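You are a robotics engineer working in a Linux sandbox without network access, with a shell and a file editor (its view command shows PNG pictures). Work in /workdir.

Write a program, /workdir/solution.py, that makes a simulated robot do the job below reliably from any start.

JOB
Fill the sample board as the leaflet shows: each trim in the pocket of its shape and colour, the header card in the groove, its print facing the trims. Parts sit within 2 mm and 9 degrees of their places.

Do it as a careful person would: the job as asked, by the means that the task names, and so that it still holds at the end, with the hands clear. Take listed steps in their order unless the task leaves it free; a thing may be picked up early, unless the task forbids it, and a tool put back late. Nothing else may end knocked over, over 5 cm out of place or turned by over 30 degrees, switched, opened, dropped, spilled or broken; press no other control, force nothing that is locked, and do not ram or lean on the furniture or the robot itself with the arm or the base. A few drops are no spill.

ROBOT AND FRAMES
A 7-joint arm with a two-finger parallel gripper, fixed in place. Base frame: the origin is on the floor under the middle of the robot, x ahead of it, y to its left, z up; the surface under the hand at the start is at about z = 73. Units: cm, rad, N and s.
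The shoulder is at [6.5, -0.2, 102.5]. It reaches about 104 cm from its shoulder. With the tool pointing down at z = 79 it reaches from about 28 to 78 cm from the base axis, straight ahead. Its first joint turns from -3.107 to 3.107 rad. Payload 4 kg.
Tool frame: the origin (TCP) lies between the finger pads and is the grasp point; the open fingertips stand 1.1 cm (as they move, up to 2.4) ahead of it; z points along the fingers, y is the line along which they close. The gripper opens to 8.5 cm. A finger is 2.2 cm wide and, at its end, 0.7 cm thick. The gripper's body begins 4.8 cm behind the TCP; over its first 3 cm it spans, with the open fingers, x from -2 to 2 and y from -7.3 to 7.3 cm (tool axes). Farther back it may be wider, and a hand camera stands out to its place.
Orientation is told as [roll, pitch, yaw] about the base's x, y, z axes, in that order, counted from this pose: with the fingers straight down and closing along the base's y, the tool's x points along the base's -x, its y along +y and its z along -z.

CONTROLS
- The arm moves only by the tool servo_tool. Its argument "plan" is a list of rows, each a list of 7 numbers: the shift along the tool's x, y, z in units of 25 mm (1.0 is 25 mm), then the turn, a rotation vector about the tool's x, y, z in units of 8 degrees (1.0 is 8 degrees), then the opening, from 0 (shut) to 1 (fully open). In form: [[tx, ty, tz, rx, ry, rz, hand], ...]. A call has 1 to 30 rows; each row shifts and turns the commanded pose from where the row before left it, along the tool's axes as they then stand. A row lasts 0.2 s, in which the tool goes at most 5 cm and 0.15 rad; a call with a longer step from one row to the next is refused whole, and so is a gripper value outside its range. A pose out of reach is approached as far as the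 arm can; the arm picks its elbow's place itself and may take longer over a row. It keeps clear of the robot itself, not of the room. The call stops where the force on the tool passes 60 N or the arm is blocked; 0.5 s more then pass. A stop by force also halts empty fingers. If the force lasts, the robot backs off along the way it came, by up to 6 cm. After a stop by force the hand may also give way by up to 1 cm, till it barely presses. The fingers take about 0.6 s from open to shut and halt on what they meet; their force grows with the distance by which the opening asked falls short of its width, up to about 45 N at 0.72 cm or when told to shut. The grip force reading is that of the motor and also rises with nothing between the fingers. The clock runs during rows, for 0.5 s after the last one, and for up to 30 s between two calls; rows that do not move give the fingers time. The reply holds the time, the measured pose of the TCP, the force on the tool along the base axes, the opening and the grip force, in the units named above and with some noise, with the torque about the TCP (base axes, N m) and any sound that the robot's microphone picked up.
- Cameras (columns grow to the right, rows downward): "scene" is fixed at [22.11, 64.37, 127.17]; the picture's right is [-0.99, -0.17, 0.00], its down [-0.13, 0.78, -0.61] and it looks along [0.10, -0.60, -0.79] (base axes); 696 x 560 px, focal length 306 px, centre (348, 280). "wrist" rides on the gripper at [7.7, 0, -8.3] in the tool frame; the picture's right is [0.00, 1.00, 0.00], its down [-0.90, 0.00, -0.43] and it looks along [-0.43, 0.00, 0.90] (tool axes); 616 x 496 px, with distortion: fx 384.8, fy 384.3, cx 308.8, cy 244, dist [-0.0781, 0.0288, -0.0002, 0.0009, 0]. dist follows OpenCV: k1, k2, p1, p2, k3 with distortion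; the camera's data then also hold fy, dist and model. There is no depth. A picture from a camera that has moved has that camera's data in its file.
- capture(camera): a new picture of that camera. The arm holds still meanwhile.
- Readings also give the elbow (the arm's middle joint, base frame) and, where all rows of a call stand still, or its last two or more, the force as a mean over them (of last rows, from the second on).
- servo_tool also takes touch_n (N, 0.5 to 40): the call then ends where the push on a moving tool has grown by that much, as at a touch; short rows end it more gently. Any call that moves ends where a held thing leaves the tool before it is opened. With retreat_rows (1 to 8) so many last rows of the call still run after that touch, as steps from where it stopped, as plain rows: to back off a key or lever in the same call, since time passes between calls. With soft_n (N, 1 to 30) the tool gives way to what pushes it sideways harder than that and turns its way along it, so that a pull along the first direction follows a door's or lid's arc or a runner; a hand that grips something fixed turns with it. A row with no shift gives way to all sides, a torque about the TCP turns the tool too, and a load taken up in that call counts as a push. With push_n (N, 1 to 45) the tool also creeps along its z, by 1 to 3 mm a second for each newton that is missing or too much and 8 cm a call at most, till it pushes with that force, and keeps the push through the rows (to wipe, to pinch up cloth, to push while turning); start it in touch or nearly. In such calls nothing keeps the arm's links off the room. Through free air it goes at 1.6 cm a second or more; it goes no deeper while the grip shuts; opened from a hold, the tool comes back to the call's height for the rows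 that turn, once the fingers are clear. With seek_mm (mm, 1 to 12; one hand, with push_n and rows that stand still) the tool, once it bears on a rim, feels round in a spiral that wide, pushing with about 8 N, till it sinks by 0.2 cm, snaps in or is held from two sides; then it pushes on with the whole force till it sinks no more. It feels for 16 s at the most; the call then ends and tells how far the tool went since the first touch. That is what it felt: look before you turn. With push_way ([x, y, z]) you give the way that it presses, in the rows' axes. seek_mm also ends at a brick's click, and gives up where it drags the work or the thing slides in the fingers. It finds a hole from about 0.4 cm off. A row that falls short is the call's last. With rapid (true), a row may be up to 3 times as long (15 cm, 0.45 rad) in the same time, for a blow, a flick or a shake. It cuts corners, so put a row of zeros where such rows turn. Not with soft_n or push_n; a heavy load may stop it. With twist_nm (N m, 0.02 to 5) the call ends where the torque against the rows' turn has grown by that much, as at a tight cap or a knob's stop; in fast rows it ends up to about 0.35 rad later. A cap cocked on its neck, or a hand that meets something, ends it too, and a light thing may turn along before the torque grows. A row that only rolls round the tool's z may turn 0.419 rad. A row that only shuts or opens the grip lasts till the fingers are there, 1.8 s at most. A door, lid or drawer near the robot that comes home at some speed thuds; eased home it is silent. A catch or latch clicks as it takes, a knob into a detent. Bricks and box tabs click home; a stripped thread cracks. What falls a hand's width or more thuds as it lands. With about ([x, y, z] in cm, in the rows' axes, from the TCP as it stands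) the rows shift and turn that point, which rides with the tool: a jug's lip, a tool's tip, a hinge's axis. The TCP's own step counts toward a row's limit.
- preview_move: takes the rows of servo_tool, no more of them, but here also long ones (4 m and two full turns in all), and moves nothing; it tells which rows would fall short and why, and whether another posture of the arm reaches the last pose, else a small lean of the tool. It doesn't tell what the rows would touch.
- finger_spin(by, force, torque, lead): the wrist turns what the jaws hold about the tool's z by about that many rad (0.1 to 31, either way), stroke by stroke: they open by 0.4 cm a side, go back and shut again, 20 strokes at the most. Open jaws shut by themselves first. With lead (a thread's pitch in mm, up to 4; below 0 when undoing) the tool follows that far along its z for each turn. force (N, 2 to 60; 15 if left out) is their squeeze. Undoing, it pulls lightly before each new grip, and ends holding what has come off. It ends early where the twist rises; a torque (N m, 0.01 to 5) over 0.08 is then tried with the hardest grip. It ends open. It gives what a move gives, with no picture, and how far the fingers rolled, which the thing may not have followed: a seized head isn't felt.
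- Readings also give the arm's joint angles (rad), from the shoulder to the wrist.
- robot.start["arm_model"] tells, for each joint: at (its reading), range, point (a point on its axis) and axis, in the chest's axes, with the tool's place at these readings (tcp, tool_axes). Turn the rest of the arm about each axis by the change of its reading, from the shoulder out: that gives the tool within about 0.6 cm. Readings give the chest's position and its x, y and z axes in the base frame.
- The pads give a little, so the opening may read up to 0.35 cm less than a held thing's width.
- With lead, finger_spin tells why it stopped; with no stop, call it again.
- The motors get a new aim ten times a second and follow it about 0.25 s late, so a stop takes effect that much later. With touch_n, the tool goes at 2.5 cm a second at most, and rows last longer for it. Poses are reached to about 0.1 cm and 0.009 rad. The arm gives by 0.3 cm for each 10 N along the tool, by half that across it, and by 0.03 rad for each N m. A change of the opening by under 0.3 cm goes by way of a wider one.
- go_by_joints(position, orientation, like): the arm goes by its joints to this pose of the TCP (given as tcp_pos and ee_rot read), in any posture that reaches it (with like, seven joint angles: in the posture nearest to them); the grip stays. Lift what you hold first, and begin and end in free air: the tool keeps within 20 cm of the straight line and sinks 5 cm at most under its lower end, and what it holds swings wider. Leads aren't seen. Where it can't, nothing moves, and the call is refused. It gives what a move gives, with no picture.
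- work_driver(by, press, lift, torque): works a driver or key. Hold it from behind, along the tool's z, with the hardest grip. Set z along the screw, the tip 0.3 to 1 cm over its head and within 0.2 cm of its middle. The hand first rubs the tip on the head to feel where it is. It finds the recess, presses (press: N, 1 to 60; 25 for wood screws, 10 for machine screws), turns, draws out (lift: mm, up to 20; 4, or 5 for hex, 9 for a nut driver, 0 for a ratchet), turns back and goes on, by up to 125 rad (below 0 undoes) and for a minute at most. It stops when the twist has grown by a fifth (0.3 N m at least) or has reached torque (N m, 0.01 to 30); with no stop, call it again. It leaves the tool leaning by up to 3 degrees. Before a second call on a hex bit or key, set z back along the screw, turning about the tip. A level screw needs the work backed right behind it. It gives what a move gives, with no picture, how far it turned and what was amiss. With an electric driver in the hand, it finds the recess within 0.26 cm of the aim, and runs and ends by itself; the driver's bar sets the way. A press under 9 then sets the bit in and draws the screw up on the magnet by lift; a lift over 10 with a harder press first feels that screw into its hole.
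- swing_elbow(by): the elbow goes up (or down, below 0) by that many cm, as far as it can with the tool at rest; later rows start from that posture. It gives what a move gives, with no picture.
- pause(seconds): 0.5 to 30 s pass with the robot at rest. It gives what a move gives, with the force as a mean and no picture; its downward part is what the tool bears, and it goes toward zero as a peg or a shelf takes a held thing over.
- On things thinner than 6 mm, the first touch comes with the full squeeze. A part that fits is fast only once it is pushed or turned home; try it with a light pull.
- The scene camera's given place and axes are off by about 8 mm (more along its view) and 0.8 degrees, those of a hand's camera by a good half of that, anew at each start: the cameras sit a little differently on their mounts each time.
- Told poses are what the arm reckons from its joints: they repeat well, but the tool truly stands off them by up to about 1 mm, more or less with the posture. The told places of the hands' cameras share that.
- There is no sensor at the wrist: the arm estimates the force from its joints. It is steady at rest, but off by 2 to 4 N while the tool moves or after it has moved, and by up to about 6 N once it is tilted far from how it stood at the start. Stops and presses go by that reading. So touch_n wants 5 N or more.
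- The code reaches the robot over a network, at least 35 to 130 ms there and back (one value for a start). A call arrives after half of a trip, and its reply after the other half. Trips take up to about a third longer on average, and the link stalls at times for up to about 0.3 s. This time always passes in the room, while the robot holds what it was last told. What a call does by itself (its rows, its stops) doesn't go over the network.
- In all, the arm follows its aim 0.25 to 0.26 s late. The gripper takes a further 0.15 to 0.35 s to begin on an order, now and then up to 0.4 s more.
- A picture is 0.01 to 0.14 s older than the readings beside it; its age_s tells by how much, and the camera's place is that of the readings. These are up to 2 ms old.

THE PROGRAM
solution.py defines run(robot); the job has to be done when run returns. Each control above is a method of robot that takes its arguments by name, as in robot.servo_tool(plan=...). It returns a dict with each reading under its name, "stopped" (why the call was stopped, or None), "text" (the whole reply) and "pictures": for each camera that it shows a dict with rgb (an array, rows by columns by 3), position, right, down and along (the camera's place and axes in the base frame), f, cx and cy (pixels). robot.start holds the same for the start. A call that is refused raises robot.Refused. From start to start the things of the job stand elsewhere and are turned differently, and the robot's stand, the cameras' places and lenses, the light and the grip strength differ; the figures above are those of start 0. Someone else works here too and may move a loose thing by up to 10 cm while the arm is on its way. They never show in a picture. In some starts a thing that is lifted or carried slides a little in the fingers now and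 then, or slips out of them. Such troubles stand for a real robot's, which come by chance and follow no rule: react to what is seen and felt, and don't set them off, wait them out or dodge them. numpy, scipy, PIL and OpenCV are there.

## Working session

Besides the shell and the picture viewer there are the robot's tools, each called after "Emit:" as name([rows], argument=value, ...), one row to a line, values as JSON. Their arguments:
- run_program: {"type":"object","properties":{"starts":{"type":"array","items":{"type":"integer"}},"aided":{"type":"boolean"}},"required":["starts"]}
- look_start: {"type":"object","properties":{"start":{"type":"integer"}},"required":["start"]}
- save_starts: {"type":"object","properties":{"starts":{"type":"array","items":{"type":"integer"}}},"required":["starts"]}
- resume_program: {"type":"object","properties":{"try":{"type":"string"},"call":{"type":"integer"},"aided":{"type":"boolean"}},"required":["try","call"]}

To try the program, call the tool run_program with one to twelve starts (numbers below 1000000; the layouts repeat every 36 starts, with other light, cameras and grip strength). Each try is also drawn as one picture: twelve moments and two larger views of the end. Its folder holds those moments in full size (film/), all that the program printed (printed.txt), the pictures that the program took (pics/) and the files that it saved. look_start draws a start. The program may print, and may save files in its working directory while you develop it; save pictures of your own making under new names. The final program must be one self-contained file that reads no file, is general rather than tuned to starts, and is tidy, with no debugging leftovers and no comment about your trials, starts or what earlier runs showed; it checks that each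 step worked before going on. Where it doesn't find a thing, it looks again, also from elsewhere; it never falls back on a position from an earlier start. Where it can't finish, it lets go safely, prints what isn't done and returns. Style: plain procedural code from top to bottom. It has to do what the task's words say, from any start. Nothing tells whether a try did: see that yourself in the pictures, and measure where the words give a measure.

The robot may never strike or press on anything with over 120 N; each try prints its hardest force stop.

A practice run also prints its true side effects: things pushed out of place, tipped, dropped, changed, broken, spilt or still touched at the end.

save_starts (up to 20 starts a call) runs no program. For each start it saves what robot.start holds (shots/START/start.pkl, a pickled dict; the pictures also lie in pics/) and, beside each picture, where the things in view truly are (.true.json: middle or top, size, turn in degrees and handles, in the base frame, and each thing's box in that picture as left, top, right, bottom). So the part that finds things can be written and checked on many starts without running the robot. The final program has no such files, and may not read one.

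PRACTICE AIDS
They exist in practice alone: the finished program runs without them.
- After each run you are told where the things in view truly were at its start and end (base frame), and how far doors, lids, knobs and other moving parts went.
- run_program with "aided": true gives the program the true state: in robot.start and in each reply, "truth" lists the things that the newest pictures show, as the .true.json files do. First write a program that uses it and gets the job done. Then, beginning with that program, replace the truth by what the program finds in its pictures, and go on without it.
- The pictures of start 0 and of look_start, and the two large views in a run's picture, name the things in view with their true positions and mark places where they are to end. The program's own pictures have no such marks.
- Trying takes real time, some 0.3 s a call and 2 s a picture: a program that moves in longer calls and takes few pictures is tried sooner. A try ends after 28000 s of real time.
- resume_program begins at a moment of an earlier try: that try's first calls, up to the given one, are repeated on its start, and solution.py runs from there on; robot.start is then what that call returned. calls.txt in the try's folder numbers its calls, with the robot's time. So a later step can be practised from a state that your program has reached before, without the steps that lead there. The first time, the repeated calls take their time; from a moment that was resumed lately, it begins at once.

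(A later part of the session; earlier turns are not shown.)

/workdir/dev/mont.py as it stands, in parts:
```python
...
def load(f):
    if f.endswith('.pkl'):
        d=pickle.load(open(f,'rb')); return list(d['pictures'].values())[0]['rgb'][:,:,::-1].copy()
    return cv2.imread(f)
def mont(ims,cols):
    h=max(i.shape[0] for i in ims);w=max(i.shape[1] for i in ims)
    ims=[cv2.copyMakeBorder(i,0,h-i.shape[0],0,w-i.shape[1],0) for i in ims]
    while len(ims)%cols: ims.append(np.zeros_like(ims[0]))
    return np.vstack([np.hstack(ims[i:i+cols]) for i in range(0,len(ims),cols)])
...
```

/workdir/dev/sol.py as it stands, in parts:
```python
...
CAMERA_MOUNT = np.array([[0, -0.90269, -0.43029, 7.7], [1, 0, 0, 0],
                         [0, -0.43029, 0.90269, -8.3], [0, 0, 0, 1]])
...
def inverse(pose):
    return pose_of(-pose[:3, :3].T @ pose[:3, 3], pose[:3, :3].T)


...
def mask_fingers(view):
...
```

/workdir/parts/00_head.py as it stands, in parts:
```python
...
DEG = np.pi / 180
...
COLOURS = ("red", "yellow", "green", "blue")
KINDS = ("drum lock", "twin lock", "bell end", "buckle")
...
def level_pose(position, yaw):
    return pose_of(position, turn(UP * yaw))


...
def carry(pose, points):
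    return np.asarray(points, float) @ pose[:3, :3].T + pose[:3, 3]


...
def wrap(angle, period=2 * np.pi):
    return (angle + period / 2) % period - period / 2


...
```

```bash
cd /workdir && cat parts/20_board.py parts/30_trims.py
```

```text
# ---------------------------------------------------------------- seeing the board

def board_pattern(points):
    """1 where the board's face is white and 0 in its pockets and stripes and round it."""
    x, y = points[..., 0], points[..., 1]
    white = (abs(x) < 11.2) & (y > -9.15) & (y < 7.35)
    off = abs(abs(abs(x) - 5.4) - 2.7)
    for kind, (row, length, width) in [*POCKETS.items(), ("stripe", STRIPE)]:
        if kind in ROUND:
            white &= np.hypot(off, y - row) > length / 2
        else:
            white &= (off > length / 2) | (abs(y - row) > width / 2)
    return white.astype(np.float32)


def detail(image):
    return cv2.GaussianBlur(image, (0, 0), 0.9) - cv2.GaussianBlur(image, (0, 0), 3.0)


def spot_board(view, face_z, middle=(50.0, 0.0), span=(45.0, 75.0), yaws=range(0, 360, 4)):
    """The best match of the board's pattern in a view: its score and the rough pose."""
    cell = 0.4
    ground = grid(np.arange(-span[0], span[0], cell) + middle[0],
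                  np.arange(-span[1], span[1], cell) + middle[1], face_z)
    pixels = project(view, ground)
    seen = cv2.erode(in_sight(view, pixels).astype(np.uint8), np.ones((5, 5)))
    flat = detail(np.log(sample(view.rgb.min(2), pixels) + 15)) * seen
    flat += 0.03 * (np.indices(flat.shape).sum(0) % 2).astype(np.float32)
    half = 36
    patch = grid(np.arange(-half, half + 1) * cell, np.arange(-half, half + 1) * cell)

    def match(yaw):
        local = patch @ turn(UP * yaw)
        inner = (abs(local[..., 0]) < 11) & (abs(local[..., 1]) < 9)
        scores = cv2.matchTemplate(flat, detail(board_pattern(local)) * inner, cv2.TM_CCORR_NORMED)
        _, score, _, (column, row) = cv2.minMaxLoc(scores)
        return score, yaw, row + half, column + half

    best = max(match(yaw * DEG) for yaw in yaws)
    score, yaw, row, column = max(match(best[1] + step * DEG) for step in range(-2, 3))
    return score, level_pose(ground[row, column], yaw)


def board_outline(taken=()):
    """Points on the rims of the stripes and free pockets, and their ways onto the white face."""
    points, ways = [], []
    for column, x in enumerate(COLUMN_X):
        for kind, (y, length, width) in [*POCKETS.items(), ("stripe", STRIPE)]:
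            if (column, kind) in taken:
                continue
            if kind in ROUND:
                for angle in np.arange(16) * np.pi / 8:
                    ways.append([np.cos(angle), np.sin(angle), 0])
                    points.append([x, y, 0] + np.array(ways[-1]) * length / 2)
                continue
            for side in (-1, 1):
                for along in np.linspace(-1, 1, int(length * 1.6)) * (length / 2 - 0.35):
                    points.append([x + along, y + side * width / 2, 0])
                    ways.append([0, side, 0])
                for along in np.linspace(-1, 1, int(width + 2)) * (width / 2 - 0.3):
                    points.append([x + side * length / 2, y + along, 0])
                    ways.append([side, 0, 0])
    return np.array(points), np.array(ways, float)


def board_edges(view, board, reach, taken=()):
    """The rim points that show in a view: board points, their pixels and the edge normals."""
    points, ways = board_outline(taken)
    pixels = project(view, carry(board, points))
    along = project(view, carry(board, points + 0.01 * np.cross(UP, ways))) - pixels
    normals = unit(along[:, ::-1] * [-1, 1])
    steps, colours = profiles(view, pixels, normals, reach)
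    paleness = colours.min(2)
    offsets, peak = steepest_rise(steps, paleness)
    index = np.arange(len(points))
    dark, light = paleness[index, peak - 4], paleness[index, peak + 4]
    good = (dark < 0.7 * light) & (light > 0.75 * colours[index, peak + 5].max(1)) & (light > 50)
    good &= in_sight(view, pixels - normals * reach) & in_sight(view, pixels + normals * reach)
    return points[good], (pixels + normals * offsets[:, None])[good], normals[good]


def edge_misses(view, pose, edges):
    points, pixels, normals = edges
    return ((project(view, carry(pose, points)) - pixels) * normals).sum(1)


def fit_board(view, board, taken=(), reaches=(8, 4, 2)):
    """The board's pose refined on the rims in one view, or None if they don't agree with it."""
    start, change = board, np.zeros(5)

    def moved(x):
        return start @ level_pose(x[:3], x[3] / 10)

    for reach in reaches:
        edges = board_edges(view, board, reach, taken)
        if len(edges[0]) < 25:
            return None
        change = least_squares(
            lambda x: np.r_[edge_misses(view, moved(x), edges) + x[4], x * [1, 1, 3, 1, 2]],
            change, loss="cauchy", f_scale=reach / 5).x
        board = moved(change)
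    agree = abs(edge_misses(view, board, edges) + change[4]) < 0.7
    spread = np.linalg.eigvalsh(edges[2][agree].T @ edges[2][agree])[0]
    return board if agree.mean() > 0.7 and spread > 5 else None


def calibrate(views, boards, face_z):
    """The hand camera's error on its mount, and the board's pose, from views all round it."""
    edges = [board_edges(view, board, 2) for view, board in zip(views, boards)]

    def unpack(x):
        return pose_of(x[:3], turn(x[3:6] / 20)), level_pose([x[6], x[7], face_z], x[8] / 10)

    def misses(x):
        correction, board = unpack(x)
        for view in views:
            view.pose = view.told @ correction
        return np.concatenate([edge_misses(view, board, seen) + x[9]
                               for view, seen in zip(views, edges)] + [x[:6]])

    guess = np.r_[np.zeros(6), boards[0][:2, 3], 10 * heading(boards[0][:, 0]), 0]
    best = least_squares(misses, least_squares(misses, guess).x, loss="soft_l1").x
    return (*unpack(best), np.median(abs(misses(best))))


# ---------------------------------------------------------------- seeing the trims

def lathe(*profile):
    angles = np.arange(28) * np.pi / 14
    return np.array([[r * np.cos(a), r * np.sin(a), z] for r, z in profile for a in angles])


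def block(length, width, low, high, bevel=0.0):
    corners = [[sx * (length / 2 - cut[0]), sy * (width / 2 - cut[1]), z]
               for cut in (1 - np.eye(3)) * bevel for sx in (-1, 1) for sy in (-1, 1)
               for z in (low + cut[2], high - cut[2])]
    return np.unique(corners, axis=0)


# Each shape as convex pieces.
SHAPES = {
    "drum lock": [lathe((0.84, 0), (0.9, 0.06), (0.9, 1.92), (0.82, 2.0)),
                  lathe((0.62, 1.9), (0.62, 2.72), (0.54, 2.8))],
    "twin lock": [block(2.6, 1.3, 0, 1.9, 0.09), block(2.0, 0.9, 1.7, 2.6, 0.09)],
    "bell end": [lathe((0.7, 0), (0.75, 0.05), (0.75, 0.2), (0.64, 1.4), (0.42, 2.0))],
    "buckle": [block(4.4, 2.7, 0, 1.2)],
    "card": [block(14.0, 0.3, 0, 5.5)]}

# Each colour's hue and its tolerance in degrees, and its least saturation.
HUES = {"red": (0, 12, 0.36), "yellow": (48, 11, 0.42), "green": (130, 25, 0.28),
        "blue": (228, 12, 0.36)}

# The ways a trim can rest: the turn from upright, and the yaw after which its outline repeats.
ROUND_RESTS = (((0, 0, 0), 1), ((90, 0, 0), 360), ((180, 0, 0), 1))
RESTS = {"drum lock": ROUND_RESTS, "bell end": ROUND_RESTS,
         "twin lock": (((0, 0, 0), 180), ((90, 0, 0), 360), ((0, 90, 0), 360), ((180, 0, 0), 180)),
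         "buckle": (((0, 0, 0), 180), ((90, 0, 0), 180), ((0, 90, 0), 180))}
ATTITUDES = {kind: np.array([turn(UP * yaw * DEG) @ turn(np.array(tilt) * DEG)
                             for tilt, period in RESTS[kind] for yaw in range(0, period, 6)])
             for kind in KINDS}
COMPASS = np.array([[np.cos(a), np.sin(a)] for a in np.arange(24) * np.pi / 12])


def middle_of(kind, pose):
    return carry(pose, UP * SIZES[kind][2] / 2)


def has_colour(rgb, colour):
    hsv = cv2.cvtColor(np.ascontiguousarray(rgb, np.float32), cv2.COLOR_RGB2HSV)
    hue, tolerance, saturation = HUES[colour]
    return ((abs(wrap(hsv[..., 0] - hue, 360)) < tolerance) & (hsv[..., 1] > saturation)
            & (hsv[..., 1] * hsv[..., 2] > 13))


def colour_patches(view, colour, ignored):
    """Outlines of the patches of a colour that are wholly in sight."""
    mask = has_colour(cv2.GaussianBlur(view.rgb, (0, 0), 0.7), colour) & (ignored == 0)
    mask = cv2.morphologyEx(mask.astype(np.uint8), cv2.MORPH_CLOSE, np.ones((3, 3)))
    mask = cv2.morphologyEx(mask, cv2.MORPH_OPEN, np.ones((3, 3)))
    outlines = cv2.findContours(mask, cv2.RETR_EXTERNAL, cv2.CHAIN_APPROX_NONE)[0]
    return [outline[:, 0].astype(float) for outline in outlines
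            if cv2.contourArea(outline) > 60 and in_sight(view, outline[:, 0]).all()]


def match_patch(view, outline, floor_z):
    """For each kind: how far each resting attitude's outline misses a patch, and where it lies."""
    extent = (outline @ COMPASS.T).max(0)
    spot = at_height(view, [COMPASS.T @ extent / 12], floor_z + 1.0)[0]
    pixel = project(view, spot)
    slope = (project(view, spot + 0.1 * np.eye(3)[:2]) - pixel) * 10
    ray = spot - view.pose[:3, 3]
    matches = {}
    for kind in KINDS:
        corners = (np.vstack(SHAPES[kind]) - UP * SIZES[kind][2] / 2) @ ATTITUDES[kind].swapaxes(1, 2)
        middles = spot + np.outer(-corners[..., 2].min(1) - 1.0, ray / ray[2])
        misses = extent - (project(view, corners + middles[:, None]) @ COMPASS.T).max(1)
        shifts = misses @ COMPASS / 12
        misses -= shifts @ COMPASS.T
        misses -= np.clip(misses.mean(1, keepdims=True), -0.4, 0.4)
        middles[:, :2] += shifts @ np.linalg.inv(slope)
        scale = 0.35 + 0.02 * np.linalg.norm(slope, 2)
        matches[kind] = np.sqrt((misses ** 2).mean(1)) / scale, middles
    return matches


def silhouette(view, pose, pieces, spacing):
    """Points of a shape on its outline in a view, their pixels and the outward normals."""
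    flats = [project(view, carry(pose, piece)).astype(np.float32) for piece in pieces]
    hulls = [cv2.convexHull(flat, returnPoints=False)[:, 0] for flat in flats]
    found = []
    for index, (piece, flat, hull) in enumerate(zip(pieces, flats, hulls)):
        sides = np.roll(flat[hull], -1, 0) - flat[hull]
        ends = np.r_[0, np.cumsum(np.linalg.norm(sides, axis=1))]
        stations = np.arange(spacing / 2, ends[-1], spacing)
        side = np.searchsorted(ends, stations) - 1
        share = ((stations - ends[side]) / np.diff(ends)[side])[:, None]
        points = piece[hull[side]] * (1 - share) + piece[np.roll(hull, -1)[side]] * share
        rows = np.c_[points, project(view, carry(pose, points)), unit(sides[side, ::-1] * [1, -1])]
        for other in set(range(len(pieces))) - {index}:
            polygon = flats[other][hulls[other]]
            rows = rows[[cv2.pointPolygonTest(polygon, tuple(row[3:5]), True) < -1 for row in rows]]
        found.append(rows)
    return np.split(np.vstack(found), [3, 5], axis=1)


def behind_fingers(view, points):
    """Which points the fingers hide from the camera."""
    points = carry(inverse(view.tool), points)
    eye = carry(inverse(view.tool), view.pose[:3, 3])
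    x, y, z = (points + np.linspace(0, 0.8, 60)[:, None, None] * (eye - points)).T
    levels, width, inner, outer = finger_sections(view.opening)[::-1].T
    return ((z < levels[-1]) & (abs(x) < np.interp(z, levels, width))
            & (abs(y) > np.interp(z, levels, inner) + 0.04)
            & (abs(y) < np.interp(z, levels, outer))).any(1)


def trim_edges(view, pose, pieces, colour, reach):
    """The outline points of a trim that show in a view: shape points, pixels and normals."""
    points, pixels, normals = silhouette(view, pose, pieces, 2.0)
    if not len(points):
        return points, pixels, normals
    steps, colours = profiles(view, pixels, normals, reach)
    own = has_colour(colours, colour)
    tint = cv2.cvtColor(np.float32([[[HUES[colour][0], 0.8, 1]]]), cv2.COLOR_HSV2RGB)[0]
    ground = unit((colours * (~own * (steps > -1))[..., None]).sum(1) + 10)
    contrast = tint - ground * (ground * tint).sum(1, keepdims=True)
    offsets, peak = steepest_rise(steps, -(colours * contrast[:, None]).sum(2),
                                  np.roll(own, 3, 1) & ~np.roll(own, -5, 1))
    index = np.arange(len(points))
    good = own[index, peak - 3] & ~own[index, peak + 5] & ~behind_fingers(view, carry(pose, points))
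    good &= (pixels > reach).all(1) & (pixels < np.array(view.hidden.shape[::-1]) - reach).all(1)
    return points[good], (pixels + normals * offsets[:, None])[good], normals[good]


def fit_trim(views, pose, pieces, colour, slack, axes=np.eye(3), reaches=(6, 3, 2)):
    """A trim's pose refined on its outline, and the share of that outline that then agrees.

    slack tells how far it is expected to be off: along the axes, then about them.
    """
    start, change = pose, np.zeros(7)

    def moved(x):
        x = x[:6] * slack
        return pose_of(start[:3, 3] + axes @ x[:3], turn(axes @ x[3:]) @ start[:3, :3])

    def misses(x):
        return 0.3 * x[6] + np.concatenate([edge_misses(view, moved(x), seen)
                                            for view, seen in zip(views, edges)])

    for reach in reaches:
        edges = [trim_edges(view, pose, pieces, colour, reach) for view in views]
        if sum(len(seen[0]) for seen in edges) < 12:
            return start, 0.0
        for spread in (reach, reach / 2, reach / 3):
            now = misses(change)
            slopes = np.array([misses(change + 0.01 * way) - now for way in np.eye(7)]) * 100
            weighted = slopes / (1 + (now / spread) ** 2)
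            change = change - np.linalg.solve(weighted @ slopes.T + np.eye(7), weighted @ now + change)
        pose = moved(change)
    expected = sum((~behind_fingers(view, carry(pose, silhouette(view, pose, pieces, 2.0)[0]))).sum()
                   for view in views)
    return pose, (abs(misses(change)) < 1.0).sum() / max(expected, 20)
```

```bash
cd /workdir && cat parts/50_arm.py dev/survey_test.py dev/tail.py dev/build.sh dev/mont.py dev/t_shape.py
```

```text
# ---------------------------------------------------------------- the arm and the hand

def hand_pose(position, yaw, pitch=0.0):
    """Fingers down, turned by yaw; a pitch above 0 leans the hand away from its camera's side."""
    return pose_of(position, turn(UP * yaw) @ turn([0, pitch, 0]) @ TOOL_DOWN)


def tool_pose(reply):
    rotation = Rotation.from_euler("xyz", reply["ee_rot"]).as_matrix()
    return pose_of(reply["tcp_pos"], rotation @ TOOL_DOWN)


def tip_reach(opening):
    """How far the fingertips stand ahead of the TCP: they swing on links 5.75 cm long."""
    return np.sqrt(5.75 ** 2 - (opening / 2 - 0.57) ** 2) - 3.3


def measure_arm(start):
    model = start["arm_model"]
    points = np.array(model["point"] + [model["tcp"]], float) + start["chest position"]
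    lengths = np.linalg.norm(np.diff(points[[1, 3, 5, 7]], axis=0), axis=1)
    return SimpleNamespace(shoulder=np.r_[points[0, :2], points[1, 2]],
                           upper=lengths[0], fore=lengths[1], hand=lengths[2])


def wrist_of(arm, pose):
    return pose[:3, 3] - arm.hand * pose[:3, 2] - arm.shoulder


def last_joint(arm, pose):
    """The last joint's angle at a pose with the elbow up, or None where that is out of reach."""
    wrist = wrist_of(arm, pose)
    span = np.linalg.norm(wrist)
    if not 26.0 < span < arm.upper + arm.fore - 1.8:
        return None
    side = unit(np.array([-wrist[1], wrist[0], 0]))
    droop = np.arccos((span ** 2 + arm.fore ** 2 - arm.upper ** 2) / (2 * span * arm.fore))
    fore = turn(side * droop) @ wrist / span @ pose[:3, :3]
    hinge = unit(np.array([fore[1], -fore[0], 0]))
    angle = np.arctan2(hinge[0], -hinge[1])
    bend = np.arccos(np.clip(fore[2], -1, 1))
    if 12 * DEG < bend < 110 * DEG and pose[:3, :3] @ hinge @ side > 0.2 and abs(angle) < 167 * DEG:
        return angle
    return None


def lean_and_yaw(pose):
    axis = np.array([pose[1, 2], -pose[0, 2], 0])
    lean = unit(axis) * np.arctan2(np.linalg.norm(axis), -pose[2, 2])
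    return lean, heading((turn(-lean) @ pose[:3, :3] @ TOOL_DOWN)[:, 0])


def yaw_change(job, start, end):
    """The turn about the vertical between two poses that keeps the last joint in its range."""
    joint = last_joint(job.arm, end)
    change = lean_and_yaw(end)[1] - lean_and_yaw(start)[1]
    if joint is None:
        return wrap(change)
    expected = joint - job.reply["joint angles"][6] + wrap(
        heading(wrist_of(job.arm, end)) - heading(wrist_of(job.arm, start)))
    return expected + wrap(change - expected)


def line(start, end, step=4.5, spin=None):
    """Poses from start to end, one for each row; spin is the turn about the vertical."""
    (lean, yaw), (end_lean, end_yaw) = lean_and_yaw(start), lean_and_yaw(end)
    spin = wrap(end_yaw - yaw) if spin is None else spin
    shift = end[:3, 3] - start[:3, 3]
    angle = np.hypot(spin, np.linalg.norm(end_lean - lean))
    count = 1 + int(max(np.linalg.norm(shift) / step, angle / 0.12))
    return [pose_of(start[:3, 3] + shift * t,
                    turn(lean + (end_lean - lean) * t) @ turn(UP * (yaw + spin * t)) @ TOOL_DOWN)
            for t in np.arange(1, count + 1) / count]


def send(job, poses, **options):
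    """Move through the poses, one row each. True if nothing stopped the arm."""
    for first in range(0, len(poses), 30):
        rows = []
        for pose in poses[first:first + 30]:
            step = inverse(job.aim) @ pose
            rows.append(np.r_[step[:3, 3] / 2.5, turn_vector(step[:3, :3]) / (8 * DEG),
                              min(job.opening / FULL_OPENING, 1.0)].tolist())
            job.aim = pose
        job.reply = job.robot.servo_tool(plan=rows, **options)
        job.tool = shifted(tool_pose(job.reply), job.offset)
        distance, angle = apart(job.aim, job.tool)
        if job.reply["stopped"] or distance > 0.5 or angle > 0.04:
            if "touch_n" not in options: print("   STOP", job.reply["stopped"], round(distance, 2), round(angle, 3), job.reply["joint angles"])  #DBG
            job.aim = job.tool
            return False
    return True


def glide(job, pose, step=4.5):
    return send(job, line(job.aim, pose, step) + [pose])


def set_opening(job, opening):
    job.opening = opening
    send(job, [job.aim] * 3)


def feel_along(job, shift, step):
    """Shift the tool until it touches something. True if it did."""
    start, way = job.aim, unit(shift)
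    if send(job, line(start, shifted(start, shift), step), touch_n=5):
        return False
    job.aim = shifted(start, way * ((job.tool[:3, 3] - start[:3, 3]) @ way))
    return True


def finger_sections(opening):
    """A finger with its links, from the tip back, as rows of z, half x, inner y and outer y."""
    tip, half = tip_reach(opening), opening / 2
    return np.array([(tip, 1.1, half, half + 0.7), (tip - 1.2, 1.1, half, half + 1.3),
                     (tip - 3.7, 1.1, half, half + 1.5), (tip - 4.7, 1.5, half + 0.1, half + 3.2),
                     (-4.8, 2.0, 0.4 * half + 0.4, 5.3 + 0.45 * half),
                     (-7.8, 2.0, 0.5, 6.3 + 0.25 * half)])


def cover(image, view, points, value=1):
    outline = cv2.convexHull(np.clip(project(view, points), -3000, 3000).astype(np.float32))
    cv2.fillConvexPoly(image, np.round(outline * 16).astype(np.int32), value, shift=4)


def look(job):
    """A picture from the hand's camera, with the tool's pose and the fingers masked."""
    view = make_view(job.robot.capture(camera="wrist")["pictures"]["wrist"], job.correction)
    view.tool = view.told @ inverse(CAMERA_MOUNT)
    view.opening = job.reply["opening"]
    mask_fingers(view)
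    gap = 0.3 * (view.tool[:3, 3] - job.tool[:3, 3])
    job.offset = job.offset + gap
    job.aim, job.tool = shifted(job.aim, gap), shifted(job.tool, gap)
    return view


def mask_fingers(view):
    sections = finger_sections(view.opening)
    view.hidden[:] = 0
    for side in (-1, 1):
        for pair in zip(sections, sections[1:]):
            corners = [[sign * x, side * y, z] for z, x, *ys in pair for y in ys for sign in (-1, 1)]
            cover(view.hidden, view, carry(view.tool, corners))
    view.hidden = cv2.dilate(view.hidden, np.ones((5, 5)))


def viewpoint(job, mount, target, distance, yaw, pitch):
    best=None
    for dy in range(-180,180,15):
        for p in range(-20,55,5):
            R=hand_pose((0,0,0),yaw+dy*DEG,p*DEG);cam=R@mount
            pose=shifted(R,target-cam[:3,2]*distance-cam[:3,3])
            cost=abs(dy)+6*abs(p-pitch/DEG)
            if last_joint(job.arm,pose) is not None and (best is None or cost<best[0]): best=(cost,pose)
    return best[1]
def run(robot):
    st=robot.start
    job=SimpleNamespace(robot=robot,reply=st,tool=tool_pose(st),aim=tool_pose(st),opening=8.53,arm=measure_arm(st),mount=None,correction=np.eye(4))
    mount=inverse(job.tool)@make_view(st['pictures']['wrist']).told
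    sc,board=spot_board(make_view(st['pictures']['scene']),74.8)
    def fly(p):
        send(job,line(job.aim,p,spin=yaw_change(job,job.aim,p))+[p]);print('fly',np.array(apart(p,job.tool)),round(last_joint(job.arm,p),2),job.reply['joint angles'])
    az=heading(board[:3,3]-job.arm.shoulder);sg=1 if st['joint angles'][6]>0 else -1
    views=[];boards=[]
    for a,p,d in ((135,15,30),(65,0,23),(0,20,25),(-65,0,23),(-135,0,23)):
        fly(viewpoint(job,mount,board[:3,3],d,az+np.pi+sg*a*DEG,p*DEG));v=look(job)
        sc,board=spot_board(v,74.8,board[:2,3],(24,24));board=fit_board(v,board);views.append(v);boards.append(board);print(sc,board[:3,3])
    job.correction,board,err=calibrate(views,boards,74.8);print(job.correction[:3,3],turn_vector(job.correction[:3,:3])/DEG,board[:3,3],heading(board[:,0])/DEG,err)
    for v in views: m=inverse(v.tool)@v.told;print(m[:3,3],turn_vector(m[:3,:3])/DEG)
    job.mount=mount
    job.opening=0
    fly(hand_pose(carry(board,[0,-.25,5]),lean_and_yaw(job.aim)[1]));glide(job,shifted(job.aim,-UP*1.8))
    feel_along(job,-UP*2,.1);z=job.tool[2,3]-tip_reach(0);print('face',z,job.reply['contact_force'])
    glide(job,shifted(job.aim,UP*10));job.opening=8.53
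    job.correction,board,err=calibrate(views,boards,z);print(job.correction[:3,3],turn_vector(job.correction[:3,:3])/DEG,board[:3,3],heading(board[:,0])/DEG,err)
    V=[]
    for x,y in ((0,-12),(-24,-12),(-24,3),(-24,18),(0,17),(22,18),(22,3),(22,-12)):
        t=carry(board,[x,y,-1.8]);fly(viewpoint(job,mount,t,33,heading(t-job.arm.shoulder)+np.pi,25*DEG));V.append(look(job))
    for v in views+V: v.rgb=v.rgb.astype(np.float16)
    _pk.dump(dict(views=views+V,board=board,truth=TRUTH,correction=job.correction,mount=mount,arm=job.arm),open('survey.pkl','wb'))


# ---- development only: record every reply
import pickle as _pk, time as _tm, traceback as _tb
np.set_printoptions(suppress=True, precision=2, linewidth=200)
_run = run
TRUTH = {}
class _Rec:
    def __init__(s, robot):
        s.r = robot; s.start = robot.start; s.Refused = robot.Refused; s.log = []; s.keep('start', {}, robot.start)
    def keep(s, name, kw, r):
        d = dict(r); d['pictures'] = {c: {k: v for k, v in p.items() if k != 'rgb'} for c, p in r.get('pictures', {}).items()}
        s.log.append((name, kw, d))
        if r.get('pictures'):
            for t in r.get('truth') or []: TRUTH[t['name']] = t
    def __getattr__(s, name):
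        def f(**kw):
            r = getattr(s.r, name)(**kw); s.keep(name, kw, r); return r
        return f
def run(robot):
    rec = _Rec(robot); t = _tm.time()
    try: _run(rec)
    finally:
        _pk.dump(rec.log, open('log.pkl', 'wb')); print('real', round(_tm.time() - t), 'cpu', round(_tm.process_time()))
cd /workdir; cat parts/[0-9]*.py > dev/sol.py
import sys,pickle,cv2,numpy as np
def load(f):
    if f.endswith('.pkl'):
        d=pickle.load(open(f,'rb')); return list(d['pictures'].values())[0]['rgb'][:,:,::-1].copy()
    return cv2.imread(f)
def mont(ims,cols):
    h=max(i.shape[0] for i in ims);w=max(i.shape[1] for i in ims)
    ims=[cv2.copyMakeBorder(i,0,h-i.shape[0],0,w-i.shape[1],0) for i in ims]
    while len(ims)%cols: ims.append(np.zeros_like(ims[0]))
    return np.vstack([np.hstack(ims[i:i+cols]) for i in range(0,len(ims),cols)])
if __name__=='__main__':
    out,cols,sc,rot=sys.argv[1],int(sys.argv[2]),float(sys.argv[3]),int(sys.argv[4])
    ims=[]
    for f in sys.argv[5:]:
        a=load(f)
        if rot: a=a[::-1,::-1].copy()
        a=cv2.resize(a,None,fx=sc,fy=sc,interpolation=cv2.INTER_CUBIC if sc>1 else cv2.INTER_AREA)
        cv2.putText(a,f.split('/')[-1][:-4],(5,15),0,.5,(0,0,255),1)
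        ims.append(a)
    cv2.imwrite(out,mont(ims,cols))
from sol import *
import pickle,time
from mont import mont
np.set_printoptions(suppress=True,precision=3,linewidth=200)
e,b,B=pickle.load(open('/workdir/dev/cal3b.pkl','rb'));corr=pose_of(e[:3],turn(e[3:]))
def ldv(f):
    d=pickle.load(open(f,'rb'));v=make_view(d['pictures']['wrist'],corr);v.tool=v.told@inverse(CAMERA_MOUNT);v.opening=d['opening'];mask_fingers(v);v.truth={t['name']:t for t in d['truth']};return v
def crop(v,pose,pieces,colour,k=4,h=55):
    c=project(v,carry(pose,np.vstack(pieces).mean(0))).round()
    M=np.array([[k,0,k*(h-c[0])],[0,k,k*(h-c[1])]],float);im=cv2.warpAffine(v.rgb.clip(0,255).astype(np.uint8)[:,:,::-1],M,(int(2*h*k),int(2*h*k)),flags=cv2.INTER_CUBIC)
    for p in silhouette(v,pose,pieces,2)[1]: cv2.circle(im,tuple((M@[*p,1]).round().astype(int)),1,(255,255,255),-1)
    for p in trim_edges(v,pose,pieces,colour,2)[1]: cv2.circle(im,tuple((M@[*p,1]).round().astype(int)),1,(255,0,255),-1)
    return im
M={'dr':('yellow drum lock',lambda p:[lathe((.9-p[0],0),(.9,p[0]),(.9,p[1]-p[2]),(.9-p[2],p[1])),lathe((p[3],1.9),(p[3],2.8-p[4]),(p[3]-p[4],2.8))],[.06,2,.08,.62,.08]),
'tw':('red twin lock',lambda p:[block(2.6,1.3,0,p[0],p[1]),block(p[2],p[3],1.7,2.6,p[4])],[1.9,.09,2,.9,.09]),
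'be':('yellow bell end',lambda p:[lathe((.75-p[0],0),(.75,p[0]),(p[1],.5),(p[2],1),(p[3],1.5),(p[4],1.8),(p[5],2))],[.05,.72,.68,.61,.5,.42]),
'bu':('yellow buckle',lambda p:[block(p[0],p[1],0,p[2])],[4.4,2.7,1.2])}
if __name__=='__main__':
  ims=[]
  for tag,(name,fn,p) in M.items():
    V=[ldv(f'/workdir/runs/004_start3/{tag}{k}.pkl') for k in range(1,7)];t=V[0].truth[name];col,kind=name.split(' ',1)
    P=level_pose(t['centre'][:2]+t['foot_top_z'][:1],t['yaw']*DEG);p=np.array(p,float);p0=p.copy()
    t0=time.time();P,q=fit_trim(V,P,fn(p),col,[1,1,1,0,0,.1*(kind not in ROUND)]);print(name,t['centre'],t['yaw'],P[:3,3],heading(P[:,0])/DEG,q,time.time()-t0)
    for it in range(3):
        PP=[fit_trim([v],P,fn(p),col,[1,1,0,0,0,.1*(kind not in ROUND)])[0] for v in V]
        E=[trim_edges(v,Q,fn(p),col,2)[1] for v,Q in zip(V,PP)]
        def res(x):
            r=[]
            for v,Q,ee in zip(V,PP,E):
                H=[cv2.convexHull(project(v,carry(Q,pc)).astype(np.float32)) for pc in fn(x[1:])]
                r+=[max(cv2.pointPolygonTest(h,tuple(u),True) for h in H)+x[0] for u in ee]
            return np.r_[r,(x[1:]-p0)*3,x[0]*3]
        s=least_squares(res,np.r_[0.1,p],diff_step=.02,loss='soft_l1',f_scale=.4);p=s.x[1:]
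    print('  ',s.x,np.median(abs(s.fun)),[round(fit_trim([v],P,fn(p),col,[1,1,0,0,0,.1])[1],2) for v in V]);print((np.array(PP)[:,:2,3]-P[:2,3]).T)
    ims+=[crop(V[i],PP[i],fn(p),col,*((4,55) if tag!='bu' else (2.75,80))) for i in (1,3)]
  cv2.imwrite('/workdir/v/a.png',mont(ims,4))
```

View /workdir/start0/pics/000_scene.png

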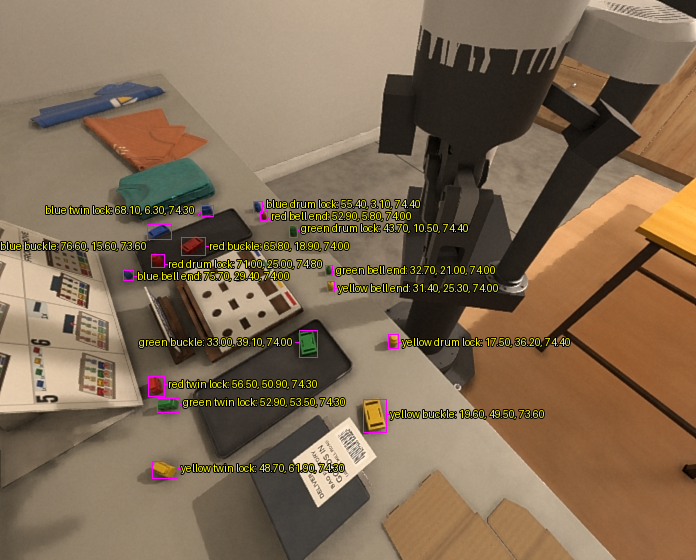

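```bash
cd /workdir/dev && sh build.sh && cat > ld.py <<'E'
from sol import *
import pickle,time,json,glob
from mont import mont
np.set_printoptions(suppress=True,precision=2,linewidth=200)
def lds(n):
    d=pickle.load(open(f'/workdir/dev/sv{n}.pkl','rb'))
    for v in d['views']:
        v.rgb=v.rgb.astype(np.float32);v.tool=v.told@inverse(CAMERA_MOUNT);v.opening=8.53;mask_fingers(v)
    return d
def bgr(v): return v.rgb.clip(0,255).astype(np.uint8)[:,:,::-1].copy()
E
python -c "
from ld import *
d=lds(14)
cv2.imwrite('/workdir/v/a.png',cv2.resize(mont([bgr(v) for v in d['views'][4:]],3),None,fx=.85,fy=.85))
for k,t in d['truth'].items(): print(k,{a:b for a,b in t.items() if a not in ('name','box')})
print(d['board'])
" | cut -c1-220; ls ../runs
```

```text
red buckle {'centre': [31.4, -44.1, 73.6], 'size': [4.4, 2.7, 1.2], 'yaw': -60.0, 'tilt': 0, 'foot_top_z': [73.0, 74.2]}
yellow buckle {'centre': [46.4, -1.2, 74.0], 'size': [4.4, 2.7, 1.2], 'yaw': 73.0, 'tilt': 0, 'foot_top_z': [73.4, 74.6]}
green buckle {'centre': [32.1, -10.6, 73.6], 'size': [4.4, 2.7, 1.2], 'yaw': -95.0, 'tilt': 0, 'foot_top_z': [73.0, 74.2]}
blue buckle {'centre': [74.5, -42.3, 73.6], 'size': [4.4, 2.7, 1.2], 'yaw': -139.0, 'tilt': 0, 'foot_top_z': [73.0, 74.2]}
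red bell end {'centre': [53.8, -49.4, 74.0], 'size': [1.5, 1.5, 2.0], 'yaw': 64.0, 'tilt': 0, 'foot_top_z': [73.0, 75.0]}
green bell end {'centre': [65.0, 12.9, 74.0], 'size': [1.5, 1.5, 2.0], 'yaw': -163.0, 'tilt': 0, 'foot_top_z': [73.0, 75.0]}
blue bell end {'centre': [45.1, -38.9, 74.4], 'size': [1.5, 1.5, 2.0], 'yaw': -150.0, 'tilt': 0, 'foot_top_z': [73.4, 75.4]}
red twin lock {'centre': [30.7, 7.6, 74.3], 'size': [2.6, 1.3, 2.6], 'yaw': -16.0, 'tilt': 0, 'foot_top_z': [73.0, 75.6]}
yellow twin lock {'centre': [64.0, 4.9, 73.6], 'size': [2.6, 1.3, 2.6], 'yaw': -84.0, 'tilt': 90, 'foot_top_z': [73.0, 74.3]}
green twin lock {'centre': [62.8, -7.1, 74.3], 'size': [2.6, 1.3, 2.6], 'yaw': -147.0, 'tilt': 0, 'foot_top_z': [73.0, 75.6]}
blue twin lock {'centre': [57.3, -41.6, 74.7], 'size': [2.6, 1.3, 2.6], 'yaw': 78.0, 'tilt': 0, 'foot_top_z': [73.4, 76.0]}
red drum lock {'centre': [66.9, -42.5, 74.4], 'size': [1.8, 1.8, 2.8], 'yaw': -94.0, 'tilt': 0, 'foot_top_z': [73.0, 75.8]}
yellow drum lock {'centre': [31.9, -16.7, 74.4], 'size': [1.8, 1.8, 2.8], 'yaw': -169.0, 'tilt': 0, 'foot_top_z': [73.0, 75.8]}
green drum lock {'centre': [46.9, -44.6, 74.8], 'size': [1.8, 1.8, 2.8], 'yaw': -11.0, 'tilt': 0, 'foot_top_z': [73.4, 76.2]}
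blue drum lock {'centre': [57.9, -48.5, 74.4], 'size': [1.8, 1.8, 2.8], 'yaw': 117.0, 'tilt': 0, 'foot_top_z': [73.0, 75.8]}
header card {'centre': [61.6, -19.8, 76.5], 'size': [14.0, 0.3, 5.5], 'yaw': -99.0, 'tilt': 0, 'foot_top_z': [73.8, 79.3]}
yellow bell end {'centre': [33.1, -5.1, 74.0], 'size': [1.5, 1.5, 2.0], 'yaw': 124.0, 'tilt': 0, 'foot_top_z': [73.0, 75.0]}
sample board {'centre': [47.3, -19.0, 74.2], 'size': [23.0, 19.0, 2.4], 'yaw': -90.0, 'tilt': 0, 'foot_top_z': [73.0, 75.4]}
sample board leaflet {'centre': [77.6, -16.9, 86.3], 'size': [42.0, 19.3, 26.5], 'yaw': -89.0, 'tilt': 0, 'foot_top_z': [73.0, 99.5]}
black trim tray {'centre': [49.0, -39.8, 73.5], 'size': [12.6, 25.0, 1.1], 'yaw': -90.0, 'tilt': 0, 'foot_top_z': [73.0, 74.1]}
[[ -0.     1.     0.    47.21]
 [ -1.    -0.     0.   -18.88]
 [  0.     0.     1.    74.7 ]
 [  0.     0.     0.     1.  ]]
003_start3
004_start3
005_start3
006_start13
006_start14
006_start17
006_start22
006_start7
006_start9
```

View /workdir/v/a.png

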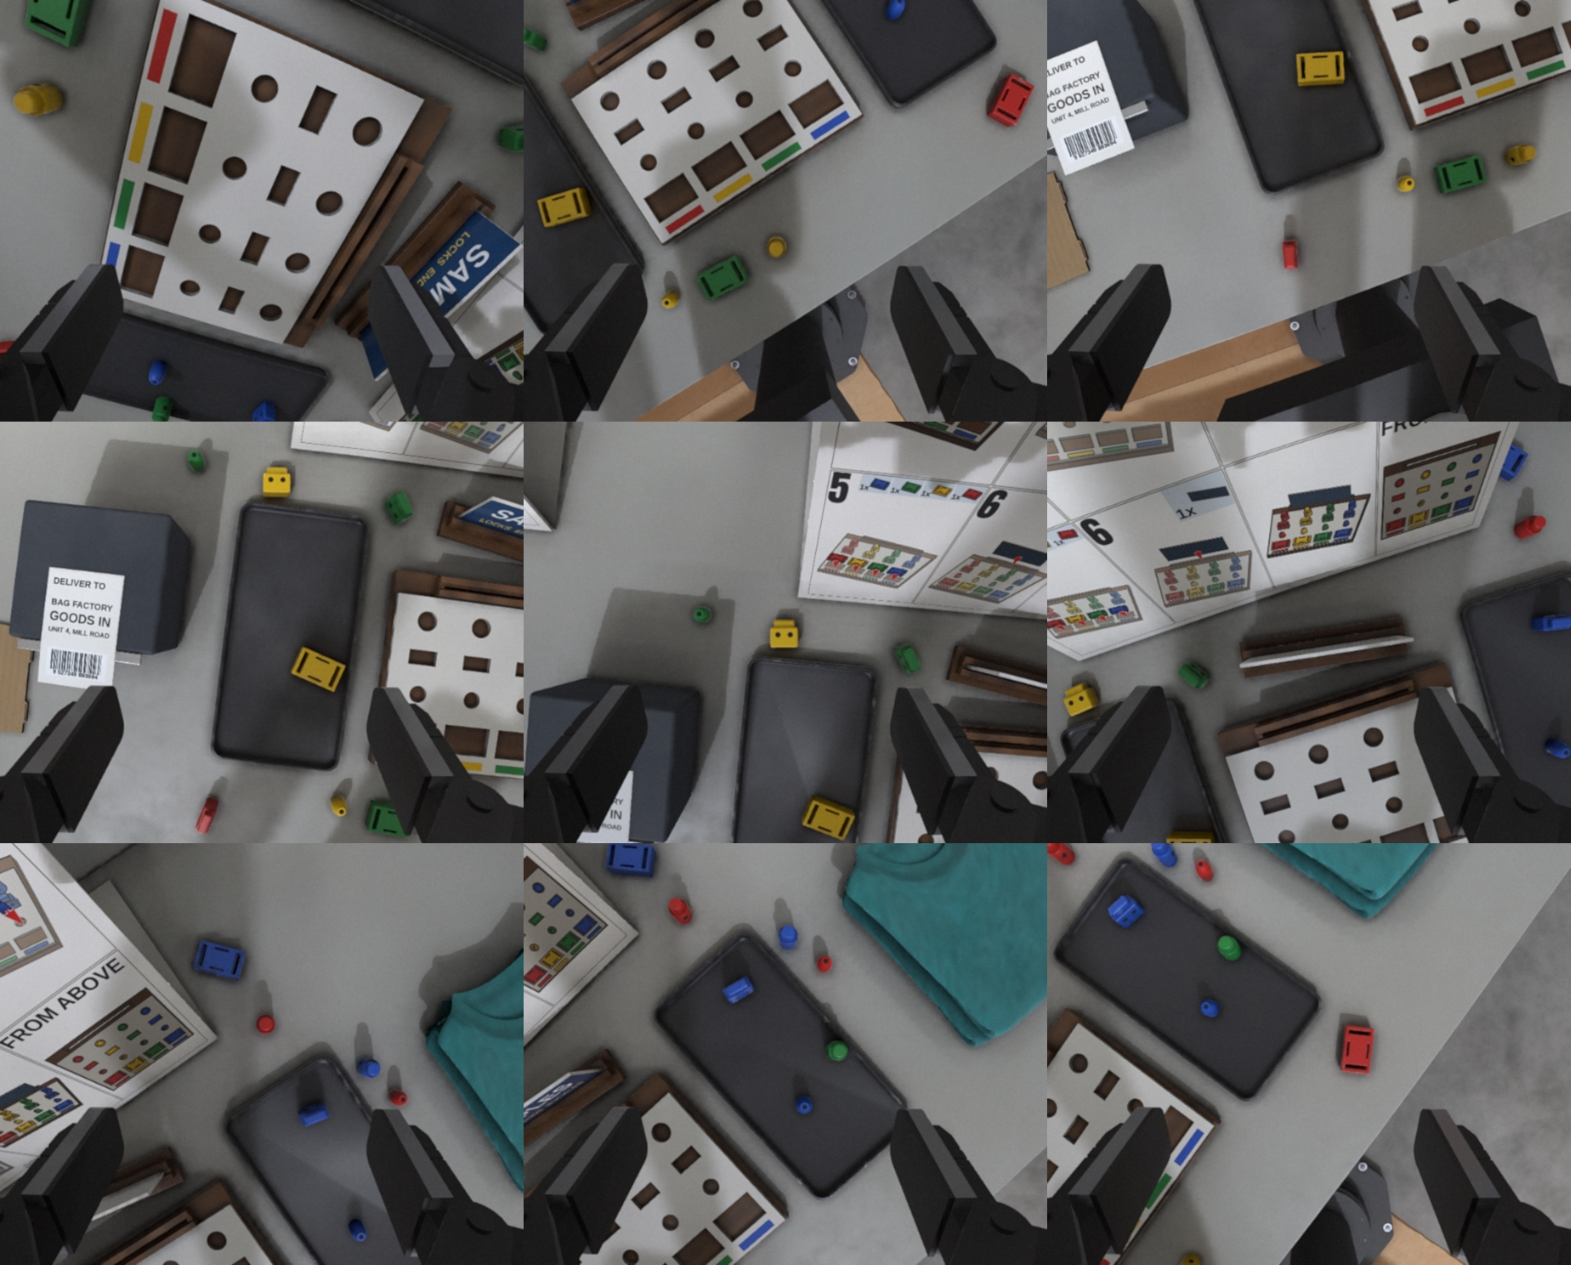

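```bash
cd /workdir/dev && cat > t_fix2.py <<'E'
from ld import *
from collections import defaultdict
D=defaultdict(list)
ALL={}
for n in range(24):
    T={}
    for f in glob.glob(f'/workdir/shots/{n}/pics/*.true.json'):
        j=json.load(open(f)); j=j if isinstance(j,list) else j.get('things',j)
        for t in j: T[t['name']+(str(round(t['centre'][0])) if 'tray' in t['name'] else '')]=t
    ALL[n]=T
    b=T['sample board'];B=level_pose(b['centre'][:2]+[73],b['yaw']*DEG)
    for k,t in T.items():
        if k.split()[0] in COLOURS and k.split(' ',1)[1] in KINDS: continue
        p=carry(inverse(B),t['centre']);nm=t['name']+('' if 'tray' not in k else '+-'[int(p[0]<0)])
        D[nm].append([*p,wrap(t['yaw']-b['yaw'],360),*t['size']])
    print(n,b['centre'][:2],b['yaw'],len([k for k in T if k.split()[0] in COLOURS and k.split(' ',1)[1] in KINDS]),end=' | ')
print()
for k,v in D.items():
    v=np.array(v);print(k,len(v),v.min(0),v.max(0))
pickle.dump(ALL,open('alltruth.pkl','wb'))
E
python t_fix2.py; cat ../runs/006_start14/printed.txt | tail -5; ls ../runs/006_start14
```

```text
fly [0.09 0.  ] -0.0 [-0.538, 0.475, -0.332, 1.686, 0.3, 0.579, -0.25]
fly [0.07 0.  ] -0.0 [-0.733, 0.705, -0.26, 1.253, 0.26, 0.775, -0.169]
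fly [0.09 0.  ] -0.0 [-0.901, 0.452, -0.229, 1.703, 0.204, 0.565, -0.169]
fly [0.12 0.01] -0.0 [-1.14, 0.251, -0.232, 2.012, 0.148, 0.447, -0.134]
real 28 cpu 3
calls.txt
film
film.png
log.pkl
pics
printed.txt
solution.py
survey.pklTraceback (most recent call last):
  File "/workdir/dev/t_fix2.py", line 11, in <module>
    b=T['sample board'];B=level_pose(b['centre'][:2]+[73],b['yaw']*DEG)
      ~^^^^^^^^^^^^^^^^
KeyError: 'sample board'
```

```bash
cd /workdir/dev && cat t_fix.py t_lay.py; python t_fix.py
```

```text
from sol import *
import pickle
from mont import mont
np.set_printoptions(suppress=True,precision=3,linewidth=200)
for s in (7,9,14,17,22,13):
    D=pickle.load(open(f'/workdir/runs/006_start{s}/survey.pkl','rb'));B=[]
    for v in D['views']: v.rgb=v.rgb.astype(np.float32);v.pose=v.told
    for v in D['views'][:5]: B.append(fit_board(v,spot_board(v,74.8,D['board'][:2,3],(24,24))[1]))
    for z in (74.6,74.7,74.8,74.9,75):
        for v in D['views']: v.pose=v.told
        print(round(calibrate(D['views'][:5],B,z)[2],3),end=' ')
    for v in D['views']: v.pose=v.told
    c,b,e=calibrate(D['views'][:5],B,74.7);print(s,e,c[:3,3])
    for v in D['views']: v.pose=v.told@c
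    D['board']=b;D['correction']=c
    pickle.dump(D,open(f'/workdir/dev/sv{s}.pkl','wb'))
D=pickle.load(open('/workdir/dev/sv9.pkl','rb'));ims=[]
for v in D['views'][5:]+D['views'][:1]:
    im=v.rgb.clip(0,255).astype(np.uint8)[:,:,::-1].copy();cv2.drawContours(im,cv2.findContours(v.hidden,0,1)[0],-1,(0,255,0));ims.append(im)
cv2.imwrite('/workdir/v/a.png',mont(ims,3))
from sol import *
import pickle,time,json
from mont import mont
out=pickle.load(open('/workdir/dev/boards.pkl','rb'))
k=3.6;G=grid(np.arange(-60,60,1/k),np.arange(40,-30,-1/k),-1.8)
ims=[];big=np.full((700,1200,3),255,np.uint8);col=dict(red=(0,0,255),yellow=(0,180,220),green=(0,160,0),blue=(255,0,0))
for x in range(-60,60,10): cv2.line(big,((x+60)*10,0),((x+60)*10,700),(220,220,220));cv2.putText(big,str(x),((x+60)*10,12),0,.4,(0,0,0))
for y in range(-30,40,10): cv2.line(big,(0,(40-y)*10),(1200,(40-y)*10),(220,220,220));cv2.putText(big,str(y),(0,(40-y)*10),0,.4,(0,0,0))
H={c:[] for c in col}
for s in range(24):
    d=pickle.load(open(f'/workdir/shots/{s}/start.pkl','rb'))
    v=make_view(d['pictures']['scene']);b=out[s,'scene'][2]
    im=sample(v.rgb,project(v,carry(b,G))).clip(0,255).astype(np.uint8)[:,:,::-1].copy();cv2.putText(im,str(s),(5,20),0,.7,(0,0,255),2)
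    for x in range(-60,60,10):
        for y in range(-30,40,10): cv2.drawMarker(im,(int((x+60)*k),int((40-y)*k)),(255,0,255),0,4)
    if s in (0,2,3,5,6,9,10,11,12,13,14,16,17,19,22,23): ims.append(im)
    if out[s,'wrist'][0]>.6: b=out[s,'wrist'][2]
    T={}
    for c in ['scene','wrist']:
        for x in json.load(open(f'/workdir/shots/{s}/pics/000_{c}.true.json'))['things']: T[x['name']]=x
    P=[]
    for n,x in T.items():
        p=carry(inverse(b),x['centre'])
        if n.split()[0] in col: P.append(p[:2]);cv2.circle(big,(int((p[0]+60)*10),int((40-p[1])*10)),9 if x['tilt'] else 6 if 'buckle' in n else 3,col[n.split()[0]],1 if x['tilt'] else -1)
        else: print(s,n,p.round(1),round(x['yaw']-heading(b[:,0])/DEG))
    P=np.array(P);D=np.linalg.norm(P[:,None]-P,axis=2)+np.eye(len(P))*99
    print(s,'min gap',D.min().round(1),'shoulder',carry(inverse(b),[6,0,102.5])[:2].round(),end=' ; ')
cv2.imwrite('v/a.png',mont(ims,4));cv2.imwrite('v/b.png',big)
0.142 0.141 0.203 0.283 0.35 7 0.14116992555375288 [ 0.421 -0.255  0.722]
0.152 0.132 0.165 0.209 0.256 9 0.1323270622300745 [ 0.098 -0.051  0.012]
0.165 0.18 0.236 0.284 0.335 14 0.17974847937795513 [0.492 0.2   0.89 ]
0.353 0.301 0.256 0.225 0.221 17 0.3011831727861817 [0.403 0.476 0.537]
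0.125 0.135 0.191 0.255 0.311 22 0.1354890462510579 [-0.254 -0.169  0.31 ]
0.167 0.149 0.17 0.218 0.259 13 0.14884516070201295 [-0.327 -0.376 -0.178]
```

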